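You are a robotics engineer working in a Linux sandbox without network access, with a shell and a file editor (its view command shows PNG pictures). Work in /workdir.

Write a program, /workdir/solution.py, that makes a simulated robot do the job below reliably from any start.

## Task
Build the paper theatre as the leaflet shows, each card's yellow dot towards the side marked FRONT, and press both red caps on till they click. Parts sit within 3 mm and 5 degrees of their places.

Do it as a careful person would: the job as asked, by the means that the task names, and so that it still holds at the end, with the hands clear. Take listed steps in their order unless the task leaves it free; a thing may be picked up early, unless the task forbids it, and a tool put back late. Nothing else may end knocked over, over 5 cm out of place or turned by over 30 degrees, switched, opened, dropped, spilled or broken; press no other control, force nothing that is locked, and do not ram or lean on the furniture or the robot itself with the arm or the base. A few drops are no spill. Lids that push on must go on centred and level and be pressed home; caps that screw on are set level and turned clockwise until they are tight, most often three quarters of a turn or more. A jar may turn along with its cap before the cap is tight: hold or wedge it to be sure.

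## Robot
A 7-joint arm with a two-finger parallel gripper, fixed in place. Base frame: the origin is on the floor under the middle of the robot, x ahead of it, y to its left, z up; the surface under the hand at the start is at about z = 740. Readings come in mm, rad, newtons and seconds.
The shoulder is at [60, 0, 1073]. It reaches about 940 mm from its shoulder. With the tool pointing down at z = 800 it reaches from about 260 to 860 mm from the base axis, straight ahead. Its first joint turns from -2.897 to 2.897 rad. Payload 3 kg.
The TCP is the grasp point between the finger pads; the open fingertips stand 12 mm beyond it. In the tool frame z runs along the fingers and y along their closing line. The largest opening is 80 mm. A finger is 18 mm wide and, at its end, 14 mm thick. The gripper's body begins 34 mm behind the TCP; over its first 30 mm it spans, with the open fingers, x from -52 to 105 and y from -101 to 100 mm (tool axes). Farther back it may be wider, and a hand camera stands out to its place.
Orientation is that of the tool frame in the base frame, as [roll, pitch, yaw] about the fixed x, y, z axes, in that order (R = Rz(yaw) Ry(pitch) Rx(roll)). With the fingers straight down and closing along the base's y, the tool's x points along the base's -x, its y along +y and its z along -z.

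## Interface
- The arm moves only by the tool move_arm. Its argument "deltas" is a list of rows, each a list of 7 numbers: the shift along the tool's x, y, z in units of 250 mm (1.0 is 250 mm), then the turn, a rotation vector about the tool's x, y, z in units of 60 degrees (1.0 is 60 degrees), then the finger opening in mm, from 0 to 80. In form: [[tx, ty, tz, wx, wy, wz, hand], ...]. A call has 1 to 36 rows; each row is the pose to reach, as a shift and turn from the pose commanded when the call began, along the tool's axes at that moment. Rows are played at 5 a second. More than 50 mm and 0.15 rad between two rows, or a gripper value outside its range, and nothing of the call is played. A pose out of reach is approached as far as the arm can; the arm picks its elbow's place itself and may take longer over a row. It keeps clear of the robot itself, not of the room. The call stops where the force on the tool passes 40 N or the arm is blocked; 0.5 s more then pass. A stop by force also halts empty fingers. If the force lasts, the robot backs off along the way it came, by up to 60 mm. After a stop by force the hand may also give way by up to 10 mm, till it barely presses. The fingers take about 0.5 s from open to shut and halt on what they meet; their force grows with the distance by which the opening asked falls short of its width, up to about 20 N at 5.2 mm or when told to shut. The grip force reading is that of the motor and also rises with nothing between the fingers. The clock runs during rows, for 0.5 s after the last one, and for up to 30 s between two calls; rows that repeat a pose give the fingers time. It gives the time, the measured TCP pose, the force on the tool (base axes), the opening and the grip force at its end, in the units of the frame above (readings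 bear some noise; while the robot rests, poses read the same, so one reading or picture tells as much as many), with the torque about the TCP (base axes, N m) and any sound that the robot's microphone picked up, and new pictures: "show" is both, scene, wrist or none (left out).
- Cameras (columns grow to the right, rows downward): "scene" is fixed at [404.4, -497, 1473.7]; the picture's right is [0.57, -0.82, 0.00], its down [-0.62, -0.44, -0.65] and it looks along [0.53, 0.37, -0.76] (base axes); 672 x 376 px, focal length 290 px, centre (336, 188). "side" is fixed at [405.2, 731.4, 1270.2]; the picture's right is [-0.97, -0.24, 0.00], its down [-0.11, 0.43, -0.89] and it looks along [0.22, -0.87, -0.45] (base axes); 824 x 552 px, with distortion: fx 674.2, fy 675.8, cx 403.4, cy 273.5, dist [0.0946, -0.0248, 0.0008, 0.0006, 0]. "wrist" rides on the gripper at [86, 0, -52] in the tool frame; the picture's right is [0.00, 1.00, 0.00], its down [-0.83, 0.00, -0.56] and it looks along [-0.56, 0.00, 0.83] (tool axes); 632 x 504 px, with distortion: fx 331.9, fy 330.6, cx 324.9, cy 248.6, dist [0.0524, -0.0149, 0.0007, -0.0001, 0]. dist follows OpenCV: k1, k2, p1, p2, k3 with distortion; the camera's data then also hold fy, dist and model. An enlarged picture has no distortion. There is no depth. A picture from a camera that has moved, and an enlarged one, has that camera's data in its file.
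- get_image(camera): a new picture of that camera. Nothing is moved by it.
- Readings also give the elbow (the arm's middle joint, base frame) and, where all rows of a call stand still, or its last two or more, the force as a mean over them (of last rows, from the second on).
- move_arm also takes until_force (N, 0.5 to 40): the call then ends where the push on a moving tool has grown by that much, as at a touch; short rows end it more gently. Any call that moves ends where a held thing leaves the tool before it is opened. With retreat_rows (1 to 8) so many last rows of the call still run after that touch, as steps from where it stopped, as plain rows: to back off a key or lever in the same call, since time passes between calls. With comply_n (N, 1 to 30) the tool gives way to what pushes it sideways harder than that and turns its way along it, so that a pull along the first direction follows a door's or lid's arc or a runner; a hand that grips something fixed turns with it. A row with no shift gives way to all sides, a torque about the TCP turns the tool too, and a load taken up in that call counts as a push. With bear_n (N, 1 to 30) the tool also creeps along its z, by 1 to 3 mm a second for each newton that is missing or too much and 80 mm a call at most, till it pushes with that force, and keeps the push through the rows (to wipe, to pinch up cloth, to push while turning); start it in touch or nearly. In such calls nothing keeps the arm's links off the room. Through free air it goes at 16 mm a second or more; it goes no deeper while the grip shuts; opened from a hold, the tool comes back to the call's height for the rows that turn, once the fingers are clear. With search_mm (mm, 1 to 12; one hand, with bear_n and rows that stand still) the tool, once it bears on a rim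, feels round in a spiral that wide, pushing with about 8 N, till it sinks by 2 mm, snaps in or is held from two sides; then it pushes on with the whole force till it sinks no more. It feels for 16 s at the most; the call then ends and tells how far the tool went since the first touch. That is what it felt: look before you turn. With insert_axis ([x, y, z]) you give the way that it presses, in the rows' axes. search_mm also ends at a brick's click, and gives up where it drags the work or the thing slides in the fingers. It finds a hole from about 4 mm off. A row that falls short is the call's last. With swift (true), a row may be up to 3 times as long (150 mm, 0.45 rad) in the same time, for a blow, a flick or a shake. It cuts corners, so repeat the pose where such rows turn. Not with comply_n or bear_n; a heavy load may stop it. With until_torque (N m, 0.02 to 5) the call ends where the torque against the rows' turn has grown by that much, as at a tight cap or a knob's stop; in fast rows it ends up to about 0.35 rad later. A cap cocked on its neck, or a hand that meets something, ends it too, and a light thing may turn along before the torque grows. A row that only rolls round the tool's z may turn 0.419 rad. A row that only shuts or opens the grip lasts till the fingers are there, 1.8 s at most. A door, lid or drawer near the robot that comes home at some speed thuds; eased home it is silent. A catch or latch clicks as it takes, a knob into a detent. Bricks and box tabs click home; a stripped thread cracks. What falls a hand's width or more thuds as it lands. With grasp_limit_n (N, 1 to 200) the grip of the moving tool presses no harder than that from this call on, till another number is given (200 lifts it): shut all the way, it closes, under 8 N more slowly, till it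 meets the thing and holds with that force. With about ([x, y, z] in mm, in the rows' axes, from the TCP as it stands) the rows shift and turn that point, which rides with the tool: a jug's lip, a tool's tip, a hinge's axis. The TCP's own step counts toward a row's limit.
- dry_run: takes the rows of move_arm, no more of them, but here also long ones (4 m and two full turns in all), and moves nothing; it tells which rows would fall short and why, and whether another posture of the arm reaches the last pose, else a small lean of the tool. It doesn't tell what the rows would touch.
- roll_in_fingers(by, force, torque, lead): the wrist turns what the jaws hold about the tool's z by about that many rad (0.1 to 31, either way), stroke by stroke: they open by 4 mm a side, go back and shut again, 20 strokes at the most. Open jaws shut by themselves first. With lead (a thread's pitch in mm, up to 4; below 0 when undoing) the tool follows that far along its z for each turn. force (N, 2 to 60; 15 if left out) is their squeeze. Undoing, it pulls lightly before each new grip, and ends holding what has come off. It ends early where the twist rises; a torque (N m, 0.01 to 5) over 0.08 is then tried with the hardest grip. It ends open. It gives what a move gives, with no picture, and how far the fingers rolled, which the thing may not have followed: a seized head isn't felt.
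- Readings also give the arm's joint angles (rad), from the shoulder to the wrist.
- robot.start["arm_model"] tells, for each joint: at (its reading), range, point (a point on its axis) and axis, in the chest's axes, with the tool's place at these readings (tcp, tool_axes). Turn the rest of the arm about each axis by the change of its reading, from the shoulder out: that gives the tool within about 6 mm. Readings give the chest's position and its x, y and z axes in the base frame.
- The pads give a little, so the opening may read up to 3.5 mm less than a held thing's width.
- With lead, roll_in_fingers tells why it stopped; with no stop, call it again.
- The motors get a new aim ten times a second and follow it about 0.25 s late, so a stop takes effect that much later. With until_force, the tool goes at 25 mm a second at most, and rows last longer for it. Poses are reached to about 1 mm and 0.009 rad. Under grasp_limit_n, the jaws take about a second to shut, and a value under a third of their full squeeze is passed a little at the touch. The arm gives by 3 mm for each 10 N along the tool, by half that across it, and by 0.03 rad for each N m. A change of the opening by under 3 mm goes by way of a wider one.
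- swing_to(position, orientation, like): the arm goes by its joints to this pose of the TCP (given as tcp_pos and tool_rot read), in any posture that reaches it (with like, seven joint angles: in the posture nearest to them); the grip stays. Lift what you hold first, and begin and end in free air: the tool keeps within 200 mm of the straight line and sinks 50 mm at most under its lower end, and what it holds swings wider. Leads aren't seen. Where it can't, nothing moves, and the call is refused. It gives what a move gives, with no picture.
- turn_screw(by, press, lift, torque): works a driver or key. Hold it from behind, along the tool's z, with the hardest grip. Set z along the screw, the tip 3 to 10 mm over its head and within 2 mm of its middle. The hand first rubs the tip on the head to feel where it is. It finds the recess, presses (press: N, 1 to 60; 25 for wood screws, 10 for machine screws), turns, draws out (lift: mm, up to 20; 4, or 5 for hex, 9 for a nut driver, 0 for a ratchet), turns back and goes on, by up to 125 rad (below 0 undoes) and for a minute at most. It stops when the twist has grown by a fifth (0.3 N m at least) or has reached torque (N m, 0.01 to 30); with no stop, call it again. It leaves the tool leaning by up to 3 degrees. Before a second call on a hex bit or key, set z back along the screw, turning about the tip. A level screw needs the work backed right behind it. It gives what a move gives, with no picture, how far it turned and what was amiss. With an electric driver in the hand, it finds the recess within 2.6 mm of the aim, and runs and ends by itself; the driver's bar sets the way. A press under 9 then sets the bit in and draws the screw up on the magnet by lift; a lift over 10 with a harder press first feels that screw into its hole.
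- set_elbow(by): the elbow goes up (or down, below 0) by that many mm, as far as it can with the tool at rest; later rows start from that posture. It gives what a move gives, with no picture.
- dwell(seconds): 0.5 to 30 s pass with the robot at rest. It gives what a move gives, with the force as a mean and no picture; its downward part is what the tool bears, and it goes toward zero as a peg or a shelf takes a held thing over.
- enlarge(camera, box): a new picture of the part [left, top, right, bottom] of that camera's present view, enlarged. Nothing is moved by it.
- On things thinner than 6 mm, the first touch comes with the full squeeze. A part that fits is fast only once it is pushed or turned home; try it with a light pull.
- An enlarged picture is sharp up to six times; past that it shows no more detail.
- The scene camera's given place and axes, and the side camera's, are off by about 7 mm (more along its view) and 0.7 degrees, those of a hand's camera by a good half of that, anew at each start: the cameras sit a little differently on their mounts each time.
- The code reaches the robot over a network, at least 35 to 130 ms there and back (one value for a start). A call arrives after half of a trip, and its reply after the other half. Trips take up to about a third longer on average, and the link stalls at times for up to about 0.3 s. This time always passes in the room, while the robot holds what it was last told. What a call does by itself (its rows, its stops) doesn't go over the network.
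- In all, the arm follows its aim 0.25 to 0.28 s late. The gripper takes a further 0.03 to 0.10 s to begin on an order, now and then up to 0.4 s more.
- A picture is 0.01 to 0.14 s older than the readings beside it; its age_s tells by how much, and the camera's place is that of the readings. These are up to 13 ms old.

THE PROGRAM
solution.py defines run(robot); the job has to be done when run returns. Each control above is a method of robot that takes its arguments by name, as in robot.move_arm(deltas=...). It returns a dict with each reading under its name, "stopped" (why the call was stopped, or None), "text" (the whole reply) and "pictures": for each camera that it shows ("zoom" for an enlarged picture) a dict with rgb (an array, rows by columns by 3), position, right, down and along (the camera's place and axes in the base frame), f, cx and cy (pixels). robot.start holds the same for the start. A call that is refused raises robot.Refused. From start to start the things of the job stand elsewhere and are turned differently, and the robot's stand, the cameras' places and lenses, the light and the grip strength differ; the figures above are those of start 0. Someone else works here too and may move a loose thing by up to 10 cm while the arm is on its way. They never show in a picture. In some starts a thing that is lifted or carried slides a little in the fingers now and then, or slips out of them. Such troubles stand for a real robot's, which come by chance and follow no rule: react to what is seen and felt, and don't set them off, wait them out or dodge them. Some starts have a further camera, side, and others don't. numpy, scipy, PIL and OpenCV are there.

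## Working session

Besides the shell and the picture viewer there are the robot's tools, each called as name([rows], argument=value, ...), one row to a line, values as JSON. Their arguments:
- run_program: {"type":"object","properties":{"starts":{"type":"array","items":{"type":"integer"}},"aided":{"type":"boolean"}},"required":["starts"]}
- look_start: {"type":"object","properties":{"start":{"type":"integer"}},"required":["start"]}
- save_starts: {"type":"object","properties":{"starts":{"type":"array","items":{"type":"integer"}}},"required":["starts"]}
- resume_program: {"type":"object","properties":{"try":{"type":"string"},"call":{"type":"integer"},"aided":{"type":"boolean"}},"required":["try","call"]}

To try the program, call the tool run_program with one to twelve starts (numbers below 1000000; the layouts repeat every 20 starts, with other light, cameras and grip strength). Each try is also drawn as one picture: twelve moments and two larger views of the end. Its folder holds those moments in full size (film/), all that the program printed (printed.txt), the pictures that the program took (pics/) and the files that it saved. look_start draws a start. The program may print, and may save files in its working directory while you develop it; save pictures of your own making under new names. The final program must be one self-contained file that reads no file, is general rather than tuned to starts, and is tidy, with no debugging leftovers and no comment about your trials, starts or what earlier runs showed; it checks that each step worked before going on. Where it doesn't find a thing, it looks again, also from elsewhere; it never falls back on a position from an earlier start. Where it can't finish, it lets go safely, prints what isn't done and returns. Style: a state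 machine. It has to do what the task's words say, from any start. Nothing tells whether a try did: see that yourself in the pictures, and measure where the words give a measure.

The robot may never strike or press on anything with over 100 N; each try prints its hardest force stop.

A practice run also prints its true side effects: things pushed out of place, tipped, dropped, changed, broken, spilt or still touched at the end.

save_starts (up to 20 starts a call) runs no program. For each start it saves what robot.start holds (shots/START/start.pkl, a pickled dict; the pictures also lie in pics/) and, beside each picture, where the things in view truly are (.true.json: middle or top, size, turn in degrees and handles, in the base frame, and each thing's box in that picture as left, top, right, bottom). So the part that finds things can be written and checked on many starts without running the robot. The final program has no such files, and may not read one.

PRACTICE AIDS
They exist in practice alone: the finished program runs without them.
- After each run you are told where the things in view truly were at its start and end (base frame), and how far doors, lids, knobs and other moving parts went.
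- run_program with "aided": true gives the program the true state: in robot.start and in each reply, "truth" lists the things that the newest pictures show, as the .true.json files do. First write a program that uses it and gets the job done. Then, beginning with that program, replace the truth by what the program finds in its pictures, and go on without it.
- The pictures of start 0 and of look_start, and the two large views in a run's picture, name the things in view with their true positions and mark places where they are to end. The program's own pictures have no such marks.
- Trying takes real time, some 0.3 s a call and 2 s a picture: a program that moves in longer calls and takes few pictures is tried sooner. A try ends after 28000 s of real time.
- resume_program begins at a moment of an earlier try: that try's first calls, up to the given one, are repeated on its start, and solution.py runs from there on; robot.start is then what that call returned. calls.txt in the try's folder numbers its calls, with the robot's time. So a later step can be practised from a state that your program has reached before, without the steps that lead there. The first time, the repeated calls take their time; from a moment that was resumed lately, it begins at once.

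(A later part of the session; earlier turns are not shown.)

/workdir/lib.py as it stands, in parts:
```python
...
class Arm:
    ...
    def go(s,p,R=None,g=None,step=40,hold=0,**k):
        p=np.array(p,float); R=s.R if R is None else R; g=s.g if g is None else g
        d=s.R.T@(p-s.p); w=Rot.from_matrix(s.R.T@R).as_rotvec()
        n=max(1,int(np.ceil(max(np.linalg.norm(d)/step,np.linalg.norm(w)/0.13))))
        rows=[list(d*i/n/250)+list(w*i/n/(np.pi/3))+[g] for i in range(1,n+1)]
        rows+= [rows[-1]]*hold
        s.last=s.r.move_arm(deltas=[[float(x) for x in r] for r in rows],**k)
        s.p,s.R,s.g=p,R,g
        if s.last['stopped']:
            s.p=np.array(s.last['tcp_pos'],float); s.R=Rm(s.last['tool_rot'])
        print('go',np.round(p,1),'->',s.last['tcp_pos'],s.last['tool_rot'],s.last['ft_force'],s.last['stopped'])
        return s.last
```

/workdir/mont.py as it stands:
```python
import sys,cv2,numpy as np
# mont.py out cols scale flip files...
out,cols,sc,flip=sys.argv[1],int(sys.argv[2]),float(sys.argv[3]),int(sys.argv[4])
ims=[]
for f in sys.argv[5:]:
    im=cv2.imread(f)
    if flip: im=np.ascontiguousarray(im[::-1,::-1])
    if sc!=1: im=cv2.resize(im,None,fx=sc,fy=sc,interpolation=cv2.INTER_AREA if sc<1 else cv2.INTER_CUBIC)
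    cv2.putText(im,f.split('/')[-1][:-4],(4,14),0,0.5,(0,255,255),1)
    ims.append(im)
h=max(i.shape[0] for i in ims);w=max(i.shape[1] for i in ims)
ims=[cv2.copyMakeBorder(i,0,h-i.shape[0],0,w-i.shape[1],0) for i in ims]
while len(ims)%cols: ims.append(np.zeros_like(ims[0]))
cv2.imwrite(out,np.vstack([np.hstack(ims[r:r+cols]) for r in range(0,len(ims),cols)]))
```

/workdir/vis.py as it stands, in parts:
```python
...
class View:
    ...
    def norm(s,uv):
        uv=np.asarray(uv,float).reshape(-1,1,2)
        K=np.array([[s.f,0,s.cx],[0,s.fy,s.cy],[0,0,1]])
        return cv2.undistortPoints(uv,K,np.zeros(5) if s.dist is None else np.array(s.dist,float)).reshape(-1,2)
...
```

View /workdir/start0/pics/000_scene.png

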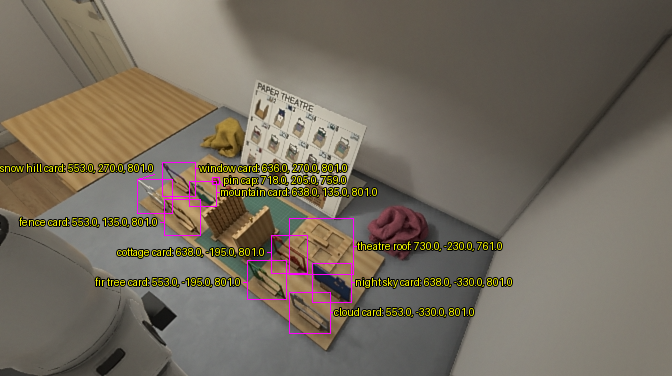

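View /workdir/start0/pics/000_side.png

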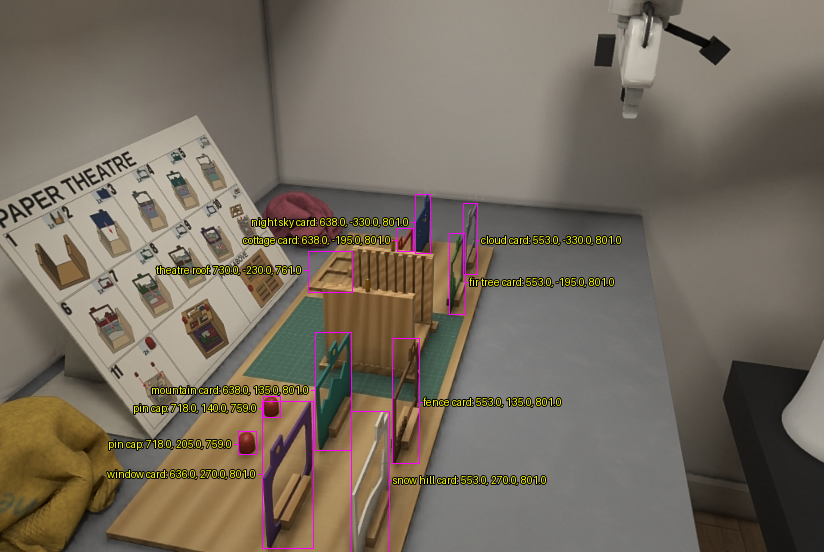

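```bash
cd /workdir && ls v0 v1 shots/0 shots/0/pics && cat shots/0/pics/*scene.true.json | head -c 3500; ls runs/006_start0
```

```text
shots/0:
pics
start.pkl

shots/0/pics:
000_scene.json
000_scene.png
000_scene.true.json
000_side.json
000_side.png
000_side.true.json
000_wrist.json
000_wrist.png
000_wrist.true.json

v0:
00_c0.png
01_c0.png
02_c0.png
03_c0.png
04_c0.png
05_c1.png
06_c1.png
07_c2.png
08_c2.png
09_c2.png
10_c2.png
11_c2.png
12_c3.png
13_c3.png
14_c4.png
15_c4.png
16_c5.png
17_c5.png
18_c5.png
19_c5.png
20_c5.png
21_c6.png
22_c6.png
23_l0.png
24_l0.png
25_l0.png
26_l0.png
27_l0.png
28_l1.png
29_l1.png
30_l1.png
31_l1.png
32_l1.png
33_r0.png
34_r0.png
35_r0.png
36_r0.png
37_r0.png
38_r1.png
39_r1.png
40_r1.png
41_r1.png
42_r1.png
43_f0.png
44_f0.png
45_f1.png
46_f1.png
47_k0.png
48_k0.png
49_k1.png
50_k1.png

v1:
00_night_pre.png
01_night_hov.png
02_night_hov.png
03_night_hov.png
04_night_done.png
05_cloud_pre.png
06_cloud_hov.png
07_cloud_hov.png
08_cloud_hov.png
09_cloud_done.png
10_mountain_pre.png
11_mountain_hov.png
12_mountain_hov.png
13_mountain_hov.png
14_mountain_done.png
15_snow_pre.png
16_snow_hov.png
17_snow_hov.png
18_snow_hov.png
19_snow_done.png
20_cottage_pre.png
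21_cottage_hov.png
22_cottage_hov.png
23_cottage_hov.png
24_cottage_done.png
25_fir_pre.png
26_fir_hov.png
27_fir_hov.png
28_fir_hov.png
29_fir_done.png
30_fence_pre.png
31_fence_hov.png
32_fence_hov.png
33_fence_hov.png
34_fence_done.png
35_window_pre.png
36_window_hov.png
37_window_hov.png
38_window_hov.png
39_window_done.png
40_roof_pre.png
41_roof_hov.png
42_roof_hov.png
43_roof_done.png
44_cap_pre.png
45_cap_hov.png
46_cap_hov.png
47_cap_done.png
48_cap_pre.png
49_cap_hov.png
50_cap_hov.png
51_cap_done.png
{"time_s": 0.0, "things": [{"name": "window card", "centre": [636.0, 270.0, 801.0], "size": [110.0, 2.0, 104.0], "yaw": -90.0, "tilt": 2, "foot_top_z": [749.0, 853.0], "box": [162, 162, 195, 196]}, {"name": "fence card", "centre": [553.0, 135.0, 801.0], "size": [110.0, 2.0, 104.0], "yaw": -90.0, "tilt": 0, "foot_top_z": [749.0, 853.0], "box": [164, 199, 200, 235]}, {"name": "fir tree card", "centre": [553.0, -195.0, 801.0], "size": [110.0, 2.0, 104.0], "yaw": -90.0, "tilt": 0, "foot_top_z": [749.0, 853.0], "box": [247, 260, 286, 299]}, {"name": "cottage card", "centre": [638.0, -195.0, 801.0], "size": [110.0, 2.0, 104.0], "yaw": -90.0, "tilt": 0, "foot_top_z": [749.0, 853.0], "box": [271, 235, 307, 273]}, {"name": "snow hill card", "centre": [553.0, 270.0, 801.0], "size": [110.0, 2.0, 104.0], "yaw": -90.0, "tilt": 0, "foot_top_z": [749.0, 853.0], "box": [137, 179, 172, 213]}, {"name": "mountain card", "centre": [638.0, 135.0, 801.0], "size": [110.0, 2.0, 104.0], "yaw": -90.0, "tilt": 0, "foot_top_z": [749.0, 853.0], "box": [189, 181, 216, 206]}, {"name": "cloud card", "centre": [553.0, -330.0, 801.0], "size": [110.0, 2.0, 104.0], "yaw": -90.0, "tilt": 0, "foot_top_z": [749.0, 853.0], "box": [289, 292, 330, 333]}, {"name": "night sky card", "centre": [638.0, -330.0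, 801.0], "size": [110.0, 2.0, 104.0], "yaw": -90.0, "tilt": 0, "foot_top_z": [749.0, 853.0], "box": [312, 263, 351, 302]}, {"name": "theatre roof", "centre": [730.0, -230.0, 761.0], "size": [140.0, 116.0, 24.0], "yaw": -90.0, "tilt": 0, "foot_top_z": [749.0, 773.0], "box": [289, 218, 353, 274]}, {"name": "pin cap", "centre": [718.0, 205.0, 759.0], "size": [18.0, 18.0, 20.0], "yaw": 90.0, "tilt": 0, "foot_top_z": [749.0, 769.0], "box": [212, 177, 219, 184]}, {"name": "pin cap", "centre": [718.0, 140.0, 759.0], "size": [18.0, 18.0, 20.0], "yaw": 90.0, "tilt": 0, "foot_top_z": [749.0, 769.0]}]}calls.txt
film
film.png
log.txt
pics
printed.txt
solution.py
views.pkl
```

```bash
cd /workdir && python mont.py pics/m.png 3 0.8 1 v1/00_night_pre.png v1/01_night_hov.png v1/02_night_hov.png v1/05_cloud_pre.png v1/06_cloud_hov.png v1/25_fir_pre.png v1/26_fir_hov.png v1/35_window_pre.png v1/36_window_hov.png; cat runs/006_start0/solution.py
```

```text
exec(open('/workdir/lib.py').read())
def run(robot):
    a=Arm(robot); out=[]; log=open('log.txt','w')
    def L(*x): log.write(' '.join(map(str,x))+'\n'); log.flush()
    globals()['print']=L
    def pic(tag,box=None,cam='wrist'):
        r=robot.enlarge(camera=cam,box=box) if box else robot.get_image(camera=cam)
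        p=r['pictures']['zoom' if box else cam]; p['tag']=tag; p['cam']=cam; p['tcp']=a.last['tcp_pos']; p['rot']=a.last['tool_rot']; out.append(p)
        pickle.dump(out,open('views.pkl','wb'))
        return r
    def tr(r,name):
        for t in r.get('truth',[]) if isinstance(r.get('truth'),list) else r['truth']['things']:
            if name in t['name']: L('   TRUE',t['name'],t['centre'],t['yaw'],t['tilt'])
    def snd(): L('   ',[l for l in a.last['text'].split('\n') if not any(l.startswith(k) for k in ('tcp','tool','ft_','joint','elbow','chest'))])
    C=np.array([628,-30,749.])
    a.go([560,-200,1050],down(0))
    cards=[('night',10,-300,-27,90),('cloud',-75,-300,27,90),('mountain',10,165,0,-90),('snow',-75,300,-27,90),('cottage',10,-165,27,90),('fir',-75,-165,0,90),('fence',-75,165,-27,90),('window',7,300,27,90)]
    for k,(nm,u,v,t,yaw) in enumerate(cards):
        R=down(np.radians(yaw)); L('==',nm)
        a.go([a.p[0],a.p[1],1000]); a.go(C+[u,v+t,251],R,g=24)
        a.go(C+[u,v+t,130]); pic(nm+'_pre')
        a.go(C+[u,v+t,102],step=15); a.go(a.p,g=0,hold=2); snd()
        a.go(C+[u,v+t,125],step=10); a.go(C+[u,v+t,251]); su=(3.5-k)*13
        a.go(C+[su,t,251]); a.go(C+[su,t,226],step=15); snd()
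        tr(pic(nm+'_hov'),nm); pic(nm+'_hov',[187,200,463,420]); pic(nm+'_hov',[187,0,463,220])
        for z in (212,190,150,112):
            r=a.go(C+[su,t,z],until_force=6,step=10); snd()
            if r['stopped']: break
        a.go(a.p,g=16,hold=1); snd(); a.go(a.p+[0,0,50]); tr(pic(nm+'_done'),nm)
    L('== roof'); a.go([a.p[0],a.p[1],1000])
    a.go([730,-230,1000],down(0),g=70); a.go([730,-230,900]); pic('roof_pre')
    a.go([730,-230,749+20],step=25); a.go(a.p,g=0,hold=2); snd()
    a.go([730,-230,930]); a.go(C+[0,0,181]); a.go(C+[0,0,161]); snd()
    tr(pic('roof_hov'),'roof'); pic('roof_hov',[100,100,550,460])
    a.go(C+[0,0,135],until_force=6,step=5); snd(); a.go(a.p,g=70,hold=1); a.go(a.p+[0,0,70]); tr(pic('roof_done'),'roof')
    for cy,pv in ((140,61),(205,-61)):
        L('== cap'); a.go([a.p[0],a.p[1],960]); a.go([718,cy,960],down(0),g=40); a.go([718,cy,830]); pic('cap_pre')
        a.go([718,cy,749+14],step=20); a.go(a.p,g=0,hold=2); snd(); a.go([718,cy,940]); a.go(C+[0,pv,190]); a.go(C+[0,pv,157]); snd()
        tr(pic('cap_hov'),'cap'); pic('cap_hov',[225,240,425,400])
        a.go(C+[0,pv,135],until_force=4,step=5); snd()
        for i in range(8):
            r=a.go(a.p+[0,0,-1.5]); snd()
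            if r['stopped'] or 'click' in r['text']: break
        a.go(a.p,g=40,hold=1); a.go(a.p+[0,0,60]); tr(pic('cap_done'),'cap')
```

View /workdir/pics/m.png

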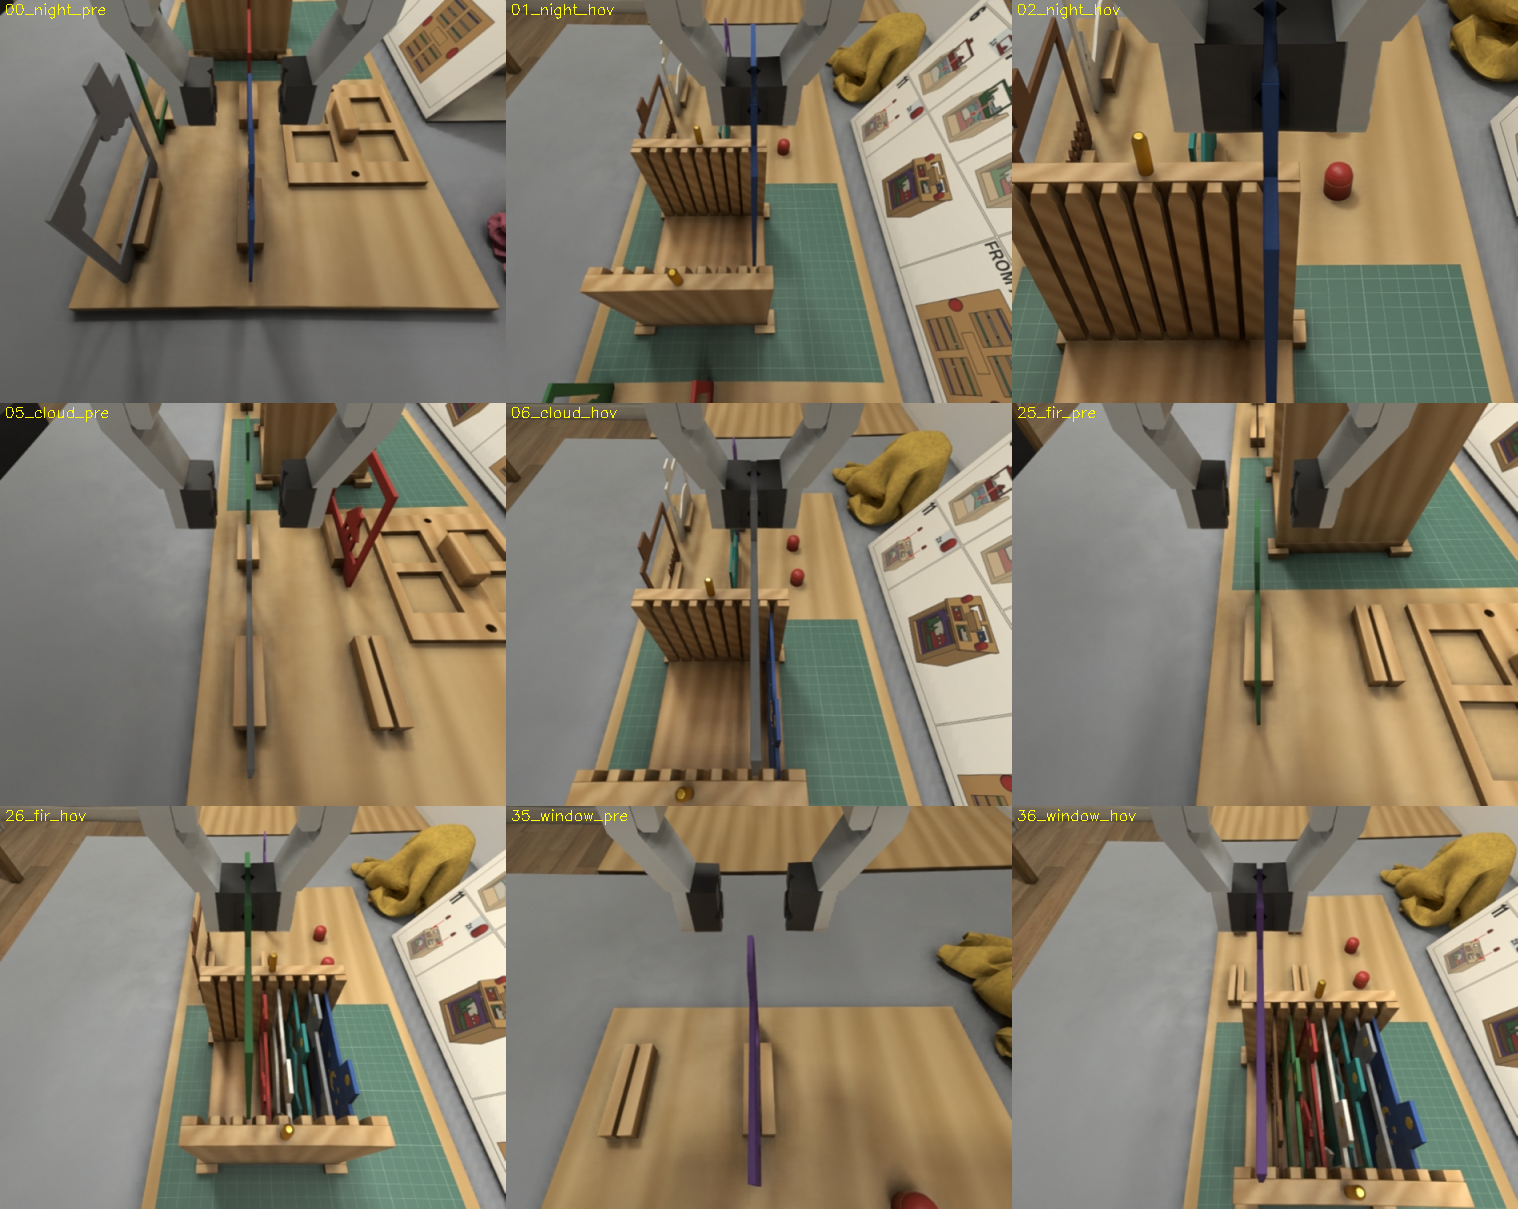

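```bash
cd /workdir && df -h . /tmp | cat; ls runs/006_start0/pics | head -12; cat runs/006_start0/pics/$(ls runs/006_start0/pics | grep json | sed -n 3p); echo; head -20 runs/006_start0/calls.txt | cut -c1-200; sed -n 1,40p runs/006_start0/log.txt | cut -c1-330
python - <<'E'
import pickle,json,glob,numpy as np
H={'night sky card':(10,-300),'cottage card':(10,-165),'mountain card':(10,165),'cloud card':(-75,-300),'fir tree card':(-75,-165),'fence card':(-75,165),'snow hill card':(-75,300)}
for s in range(20):
    th=[t for f in glob.glob(f'shots/{s}/pics/*.true.json') for t in json.load(open(f))['things']]
    t=[t for t in th if t['name'] in H][0]; y=np.radians(t['yaw']+90); R=np.array([[np.cos(y),-np.sin(y)],[np.sin(y),np.cos(y)]])
    c=np.array(t['centre'][:2])-R@H[t['name']]
    o={(t['name'][:7],tuple(np.round(R.T@(np.array(t['centre'][:2])-c)).astype(int).tolist()),round(t['yaw']+90-np.degrees(y)) if 'roof' in t['name'] else 0) for t in th if 'card' not in t['name']}
    st=pickle.load(open(f'shots/{s}/start.pkl','rb'))
    print(s,c.round(),round(np.degrees(y)),t['centre'][2],sorted(o),list(st['pictures']),st['tcp_pos'])
E
```

```text
Filesystem      Size  Used Avail Use% Mounted on
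/dev/vda        252G  1.9G   80G   3% /
/dev/vda        252G  1.9G   80G   3% /
000_scene.json
000_scene.png
000_side.json
000_side.png
000_wrist.json
000_wrist.png
006_wrist.json
006_wrist.png
014_wrist.json
014_wrist.png
015_zoom.json
015_zoom.png
{"position": [249.7, -255.2, 1107.8], "right": [-0.0006, 1.0, 0.0], "down": [0.8282, 0.0005, 0.5605], "along": [0.5605, 0.0004, -0.8282], "f": 331.9, "cx": 324.9, "cy": 248.6, "fy": 330.6, "dist": [0.0524, -0.0149, 0.0007, -0.0001, 0], "model": "radial", "age_s": 0.121}
1 1.8 s move_arm
2 2.8 s move_arm
3 5.9 s move_arm
4 7.3 s move_arm
5 7.4 s get_image
6 8.3 s move_arm
7 9.7 s move_arm
8 10.9 s move_arm
9 12.3 s move_arm
10 14.4 s move_arm
11 15.4 s move_arm
12 15.5 s get_image
13 15.6 s enlarge
14 15.7 s enlarge
15 16.8 s move_arm
16 18.2 s move_arm
17 20.4 s move_arm
18 22.8 s move_arm
19 23.9 s move_arm
20 24.9 s move_arm
go [ 560. -200. 1050.] -> [559.2, -200.4, 1047.9] [-3.141, -0.003, -3.142] [-0.5, 0.4, -0.5] None
== night
go [ 560. -200. 1000.] -> [560.6, -201.3, 998.7] [3.142, 0.0, 3.141] [-0.3, 0.4, 0.6] None
go [ 638. -357. 1000.] -> [637.5, -356.8, 999.9] [-3.138, -0.002, -1.569] [0.5, 0.1, 0.8] None
go [ 638. -357.  879.] -> [636.3, -356.0, 879.6] [-3.14, -0.002, -1.572] [-0.2, 0.0, 1.0] None
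go [ 638. -357.  851.] -> [637.3, -356.4, 851.6] [-3.14, -0.002, -1.571] [-0.2, 0.1, -0.3] None
go [ 638. -357.  851.] -> [637.3, -356.3, 851.6] [-3.14, -0.002, -1.571] [-0.6, 0.4, -0.5] None
    ['time_s: 9.7', 'mean force: [0.07, 0.03, 0.27]', 'moment: [0.02, 0.0, -0.03]', 'finger_gap: 2.1', 'grip_force: 19.9']
go [ 638. -357.  874.] -> [638.2, -356.2, 874.5] [-3.14, -0.002, -1.571] [0.0, -0.3, 0.1] None
go [ 638. -357. 1000.] -> [637.7, -357.0, 999.7] [3.141, 0.0, -1.571] [-0.2, -0.2, -0.4] None
go [ 673.5  -57.  1000. ] -> [674.6, -56.9, 1002.1] [3.141, -0.002, -1.571] [0.0, -1.2, -0.9] None
go [673.5 -57.  975. ] -> [674.2, -55.9, 976.3] [-3.14, -0.002, -1.571] [0.3, 0.3, 0.5] None
    ['time_s: 15.4', 'moment: [-0.01, 0.02, 0.01]', 'finger_gap: 2.1', 'grip_force: 19.7']
   TRUE night sky card [674.0, -30.0, 926.0] -90.0 0
go [673.5 -57.  961. ] -> [674.0, -56.5, 960.8] [-3.14, -0.002, -1.571] [0.6, 0.1, 0.0] None
    ['time_s: 16.8', 'moment: [0.01, -0.01, 0.0]', 'finger_gap: 2.1', 'grip_force: 20.6']
go [673.5 -57.  939. ] -> [673.5, -57.0, 938.9] [-3.14, 0.0, -1.571] [0.0, 1.2, -1.6] None
    ['time_s: 18.2', 'moment: [0.03, 0.02, -0.04]', 'finger_gap: 2.1', 'grip_force: 19.6']
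go [673.5 -57.  899. ] -> [673.4, -57.5, 899.2] [-3.14, -0.002, -1.571] [0.1, 0.1, -0.2] None
    ['time_s: 20.4', 'moment: [0.01, -0.02, -0.02]', 'finger_gap: 2.1', 'grip_force: 20.3']
go [673.5 -57.  861. ] -> [673.9, -56.4, 865.5] [-3.14, -0.002, -1.571] [-0.1, 0.4, 0.9] stopped in row 4: the force on the tool changed by as much as was asked; the commanded pose now lies on the row's line, as far along as the tool got
    ['time_s: 22.8', 'moment: [-0.01, -0.01, -0.01]', 'finger_gap: 2.1', 'grip_force: 19.9', "stopped in row 4: the force on the tool changed by as much as was asked; the commanded pose now lies on the row's line, as far along as the tool got"]
go [673.9 -56.4 865.5] -> [673.9, -56.3, 865.5] [-3.14, -0.002, -1.571] [0.3, 0.2, 0.6] None
    ['time_s: 23.9', 'mean force: [-0.07, -0.35, -0.03]', 'moment: [-0.01, -0.01, 0.0]', 'finger_gap: 15.7', 'grip_force: 0.1']
go [673.9 -56.4 915.5] -> [673.3, -57.4, 915.1] [-3.14, -0.002, -1.571] [-0.6, -0.2, -0.1] None
   TRUE night sky card [674.0, -30.0, 815.0] -90.0 0
== cloud
go [ 673.9  -56.4 1000. ] -> [674.6, -57.4, 999.1] [-3.14, -0.002, -1.571] [-0.2, 0.4, -0.5] None
go [ 553. -303. 1000.] -> [553.5, -301.9, 997.9] [-3.14, 0.0, -1.571] [-0.1, 1.0, 1.1] None
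go [ 553. -303.  879.] -> [552.8, -303.0, 877.2] [3.141, 0.0, -1.571] [-0.4, 0.4, -0.2] None
go [ 553. -303.  851.] -> [552.7, -303.5, 849.3] [3.141, 0.0, -1.571] [0.7, -0.5, -0.1] None
go [ 553. -303.  851.] -> [552.6, -303.5, 849.4] [3.141, 0.0, -1.571] [-0.8, -0.2, 0.6] None
    ['time_s: 31.9', 'mean force: [-0.15, 0.11, 0.29]', 'moment: [-0.01, 0.0, 0.02]', 'finger_gap: 1.7', 'grip_force: 19.8']
go [ 553. -303.  874.] -> [551.5, -303.1, 872.5] [3.141, 0.0, -1.571] [-0.7, 0.1, -0.2] None
go [ 553. -303. 1000.] -> [552.0, -303.3, 998.7] [3.14, 0.0, -1.571] [0.2, -0.5, -0.8] None
go [ 660.5   -3.  1000. ] -> [661.7, -3.1, 1000.1] [-3.142, -0.002, -1.571] [-0.4, 0.4, 0.9] None
go [660.5  -3.  975. ] -> [660.0, -3.1, 974.3] [3.14, 0.0, -1.571] [-0.9, 0.2, -1.0] None
    ['time_s: 37.6', 'moment: [0.01, -0.05, -0.01]', 'finger_gap: 1.7', 'grip_force: 19.5']
   TRUE cloud card [660.0, -30.0, 926.0] -90.0 0
go [660.5  -3.  961. ] -> [659.4, -4.2, 959.4] [-3.14, 0.0, -1.571] [0.3, -0.7, 0.0] None
0 [628. -30.] 0 801.0 [('pin cap', (90, 170), 0), ('pin cap', (90, 235), 0), ('theatre', (102, -200), 0)] ['scene', 'wrist', 'side'] [336.2, -255.8, 1055.3]
1 [628. -80.] 0 801.0 [('pin cap', (90, 235), 0), ('pin cap', (107, 158), 0), ('theatre', (102, -200), 0)] ['scene', 'wrist', 'side'] [397.4, 278.1, 1081.2]
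2 [572. 387.] 45 801.0 [('pin cap', (83, 178), 0), ('pin cap', (90, 235), 0), ('theatre', (102, -200), 0)] ['scene', 'wrist', 'side'] [456.7, -80.4, 1058.7]
3 [501. 458.] 45 801.0 [('pin cap', (90, 235), 0), ('pin cap', (102, 190), 0), ('theatre', (102, -200), 0)] ['scene', 'wrist', 'side'] [148.5, 357.0, 1101.9]
4 [ 628. -130.] 0 801.0 [('pin cap', (90, 170), 0), ('pin cap', (90, 235), 0), ('theatre', (0, 0), 0), ('theatre', (86, -282), 183)] ['scene', 'wrist', 'side'] [420.1, 63.1, 1118.1]
5 [ 628. -130.] 0 801.0 [('paper t', (30, 0), 0), ('pin cap', (90, 170), 0), ('pin cap', (104, 233), 0), ('theatre', (0, 0), 0), ('theatre', (102, -200), 0)] ['scene', 'wrist', 'side'] [416.3, -248.8, 1085.5]
6 [ 628. -180.] 0 801.0 [('pin cap', (90, 170), 0), ('pin cap', (90, 235), 0), ('theatre', (93, -170), 0)] ['scene', 'wrist', 'side'] [410.9, 224.5, 1100.1]
7 [536. 422.] 45 801.0 [('pin cap', (71, 191), 0), ('pin cap', (90, 236), 0), ('theatre', (103, -200), 0)] ['scene', 'wrist', 'side'] [416.0, 59.1, 1057.3]
8 [536. 422.] 45 801.0 [('paper t', (30, 0), 0), ('pin cap', (90, 171), 0), ('pin cap', (90, 236), 0), ('theatre', (1, 0), 0), ('theatre', (103, -200), 0)] ['scene', 'wrist', 'side'] [481.5, 194.1, 1107.2]
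9 [536. 422.] 45 801.0 [('pin cap', (90, 171), 0), ('pin cap', (90, 236), 0), ('theatre', (1, 0), 0), ('theatre', (103, -200), 0)] ['scene', 'wrist', 'side'] [303.5, 470.4, 1131.1]
10 [628. -30.] 0 801.0 [('paper t', (30, 0), 0), ('pin cap', (90, 235), 0), ('pin cap', (95, 184), 0), ('theatre', (0, 0), 0), ('theatre', (102, -200), 0)] ['scene', 'wrist', 'side'] [375.4, -62.5, 1070.5]
11 [628. -80.] 0 801.0 [('pin cap', (84, 246), 0), ('pin cap', (90, 170), 0), ('theatre', (102, -200), 0)] ['scene', 'wrist', 'side'] [326.7, -358.5, 1104.7]
12 [501. 458.] 45 801.0 [('pin cap', (90, 170), 0), ('pin cap', (91, 215), 0), ('theatre', (102, -200), 0)] ['scene', 'wrist', 'side'] [11.4, 491.7, 1051.7]
13 [628.  20.] 0 801.0 [('paper t', (30, 0), 0), ('pin cap', (81, 248), 0), ('pin cap', (90, 170), 0), ('theatre', (0, 0), 0), ('theatre', (102, -200), 0)] ['scene', 'wrist', 'side'] [444.9, -3.4, 1085.6]
14 [642. 387.] 45 801.0 [('paper t', (30, 0), 0), ('pin cap', (90, 170), 0), ('pin cap', (100, 221), 0), ('theatre', (0, 0), 0), ('theatre', (102, -201), 0)] ['scene', 'wrist', 'side'] [449.8, 186.8, 1068.0]
15 [628. -80.] 0 801.0 [('pin cap', (90, 170), 0), ('pin cap', (104, 222), 0), ('theatre', (102, -200), 0)] ['scene', 'wrist', 'side'] [330.8, -354.9, 1092.6]
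16 [ 628. -130.] 0 801.0 [('paper t', (30, 0), 0), ('pin cap', (90, 235), 0), ('pin cap', (104, 195), 0), ('theatre', (0, 0), 0), ('theatre', (102, -200), 0)] ['scene', 'wrist', 'side'] [406.0, 36.8, 1080.8]
17 [501. 529.] 45 801.0 [('paper t', (30, 0), 0), ('pin cap', (90, 235), 0), ('pin cap', (108, 163), 0), ('theatre', (0, 0), 0), ('theatre', (102, -200), 0)] ['scene', 'wrist', 'side'] [430.2, 224.5, 1025.4]
18 [536. 493.] 45 801.0 [('paper t', (30, 0), 0), ('pin cap', (71, 234), 0), ('pin cap', (80, 190), 0), ('theatre', (1, 0), 0), ('theatre', (102, -201), 0)] ['scene', 'wrist', 'side'] [454.0, 195.0, 1045.5]
19 [ 628. -180.] 0 801.0 [('pin cap', (90, 170), 0), ('pin cap', (90, 235), 0), ('theatre', (0, 0), 0), ('theatre', (102, -200), 0)] ['scene', 'wrist', 'side'] [448.5, 44.4, 1079.4]
```

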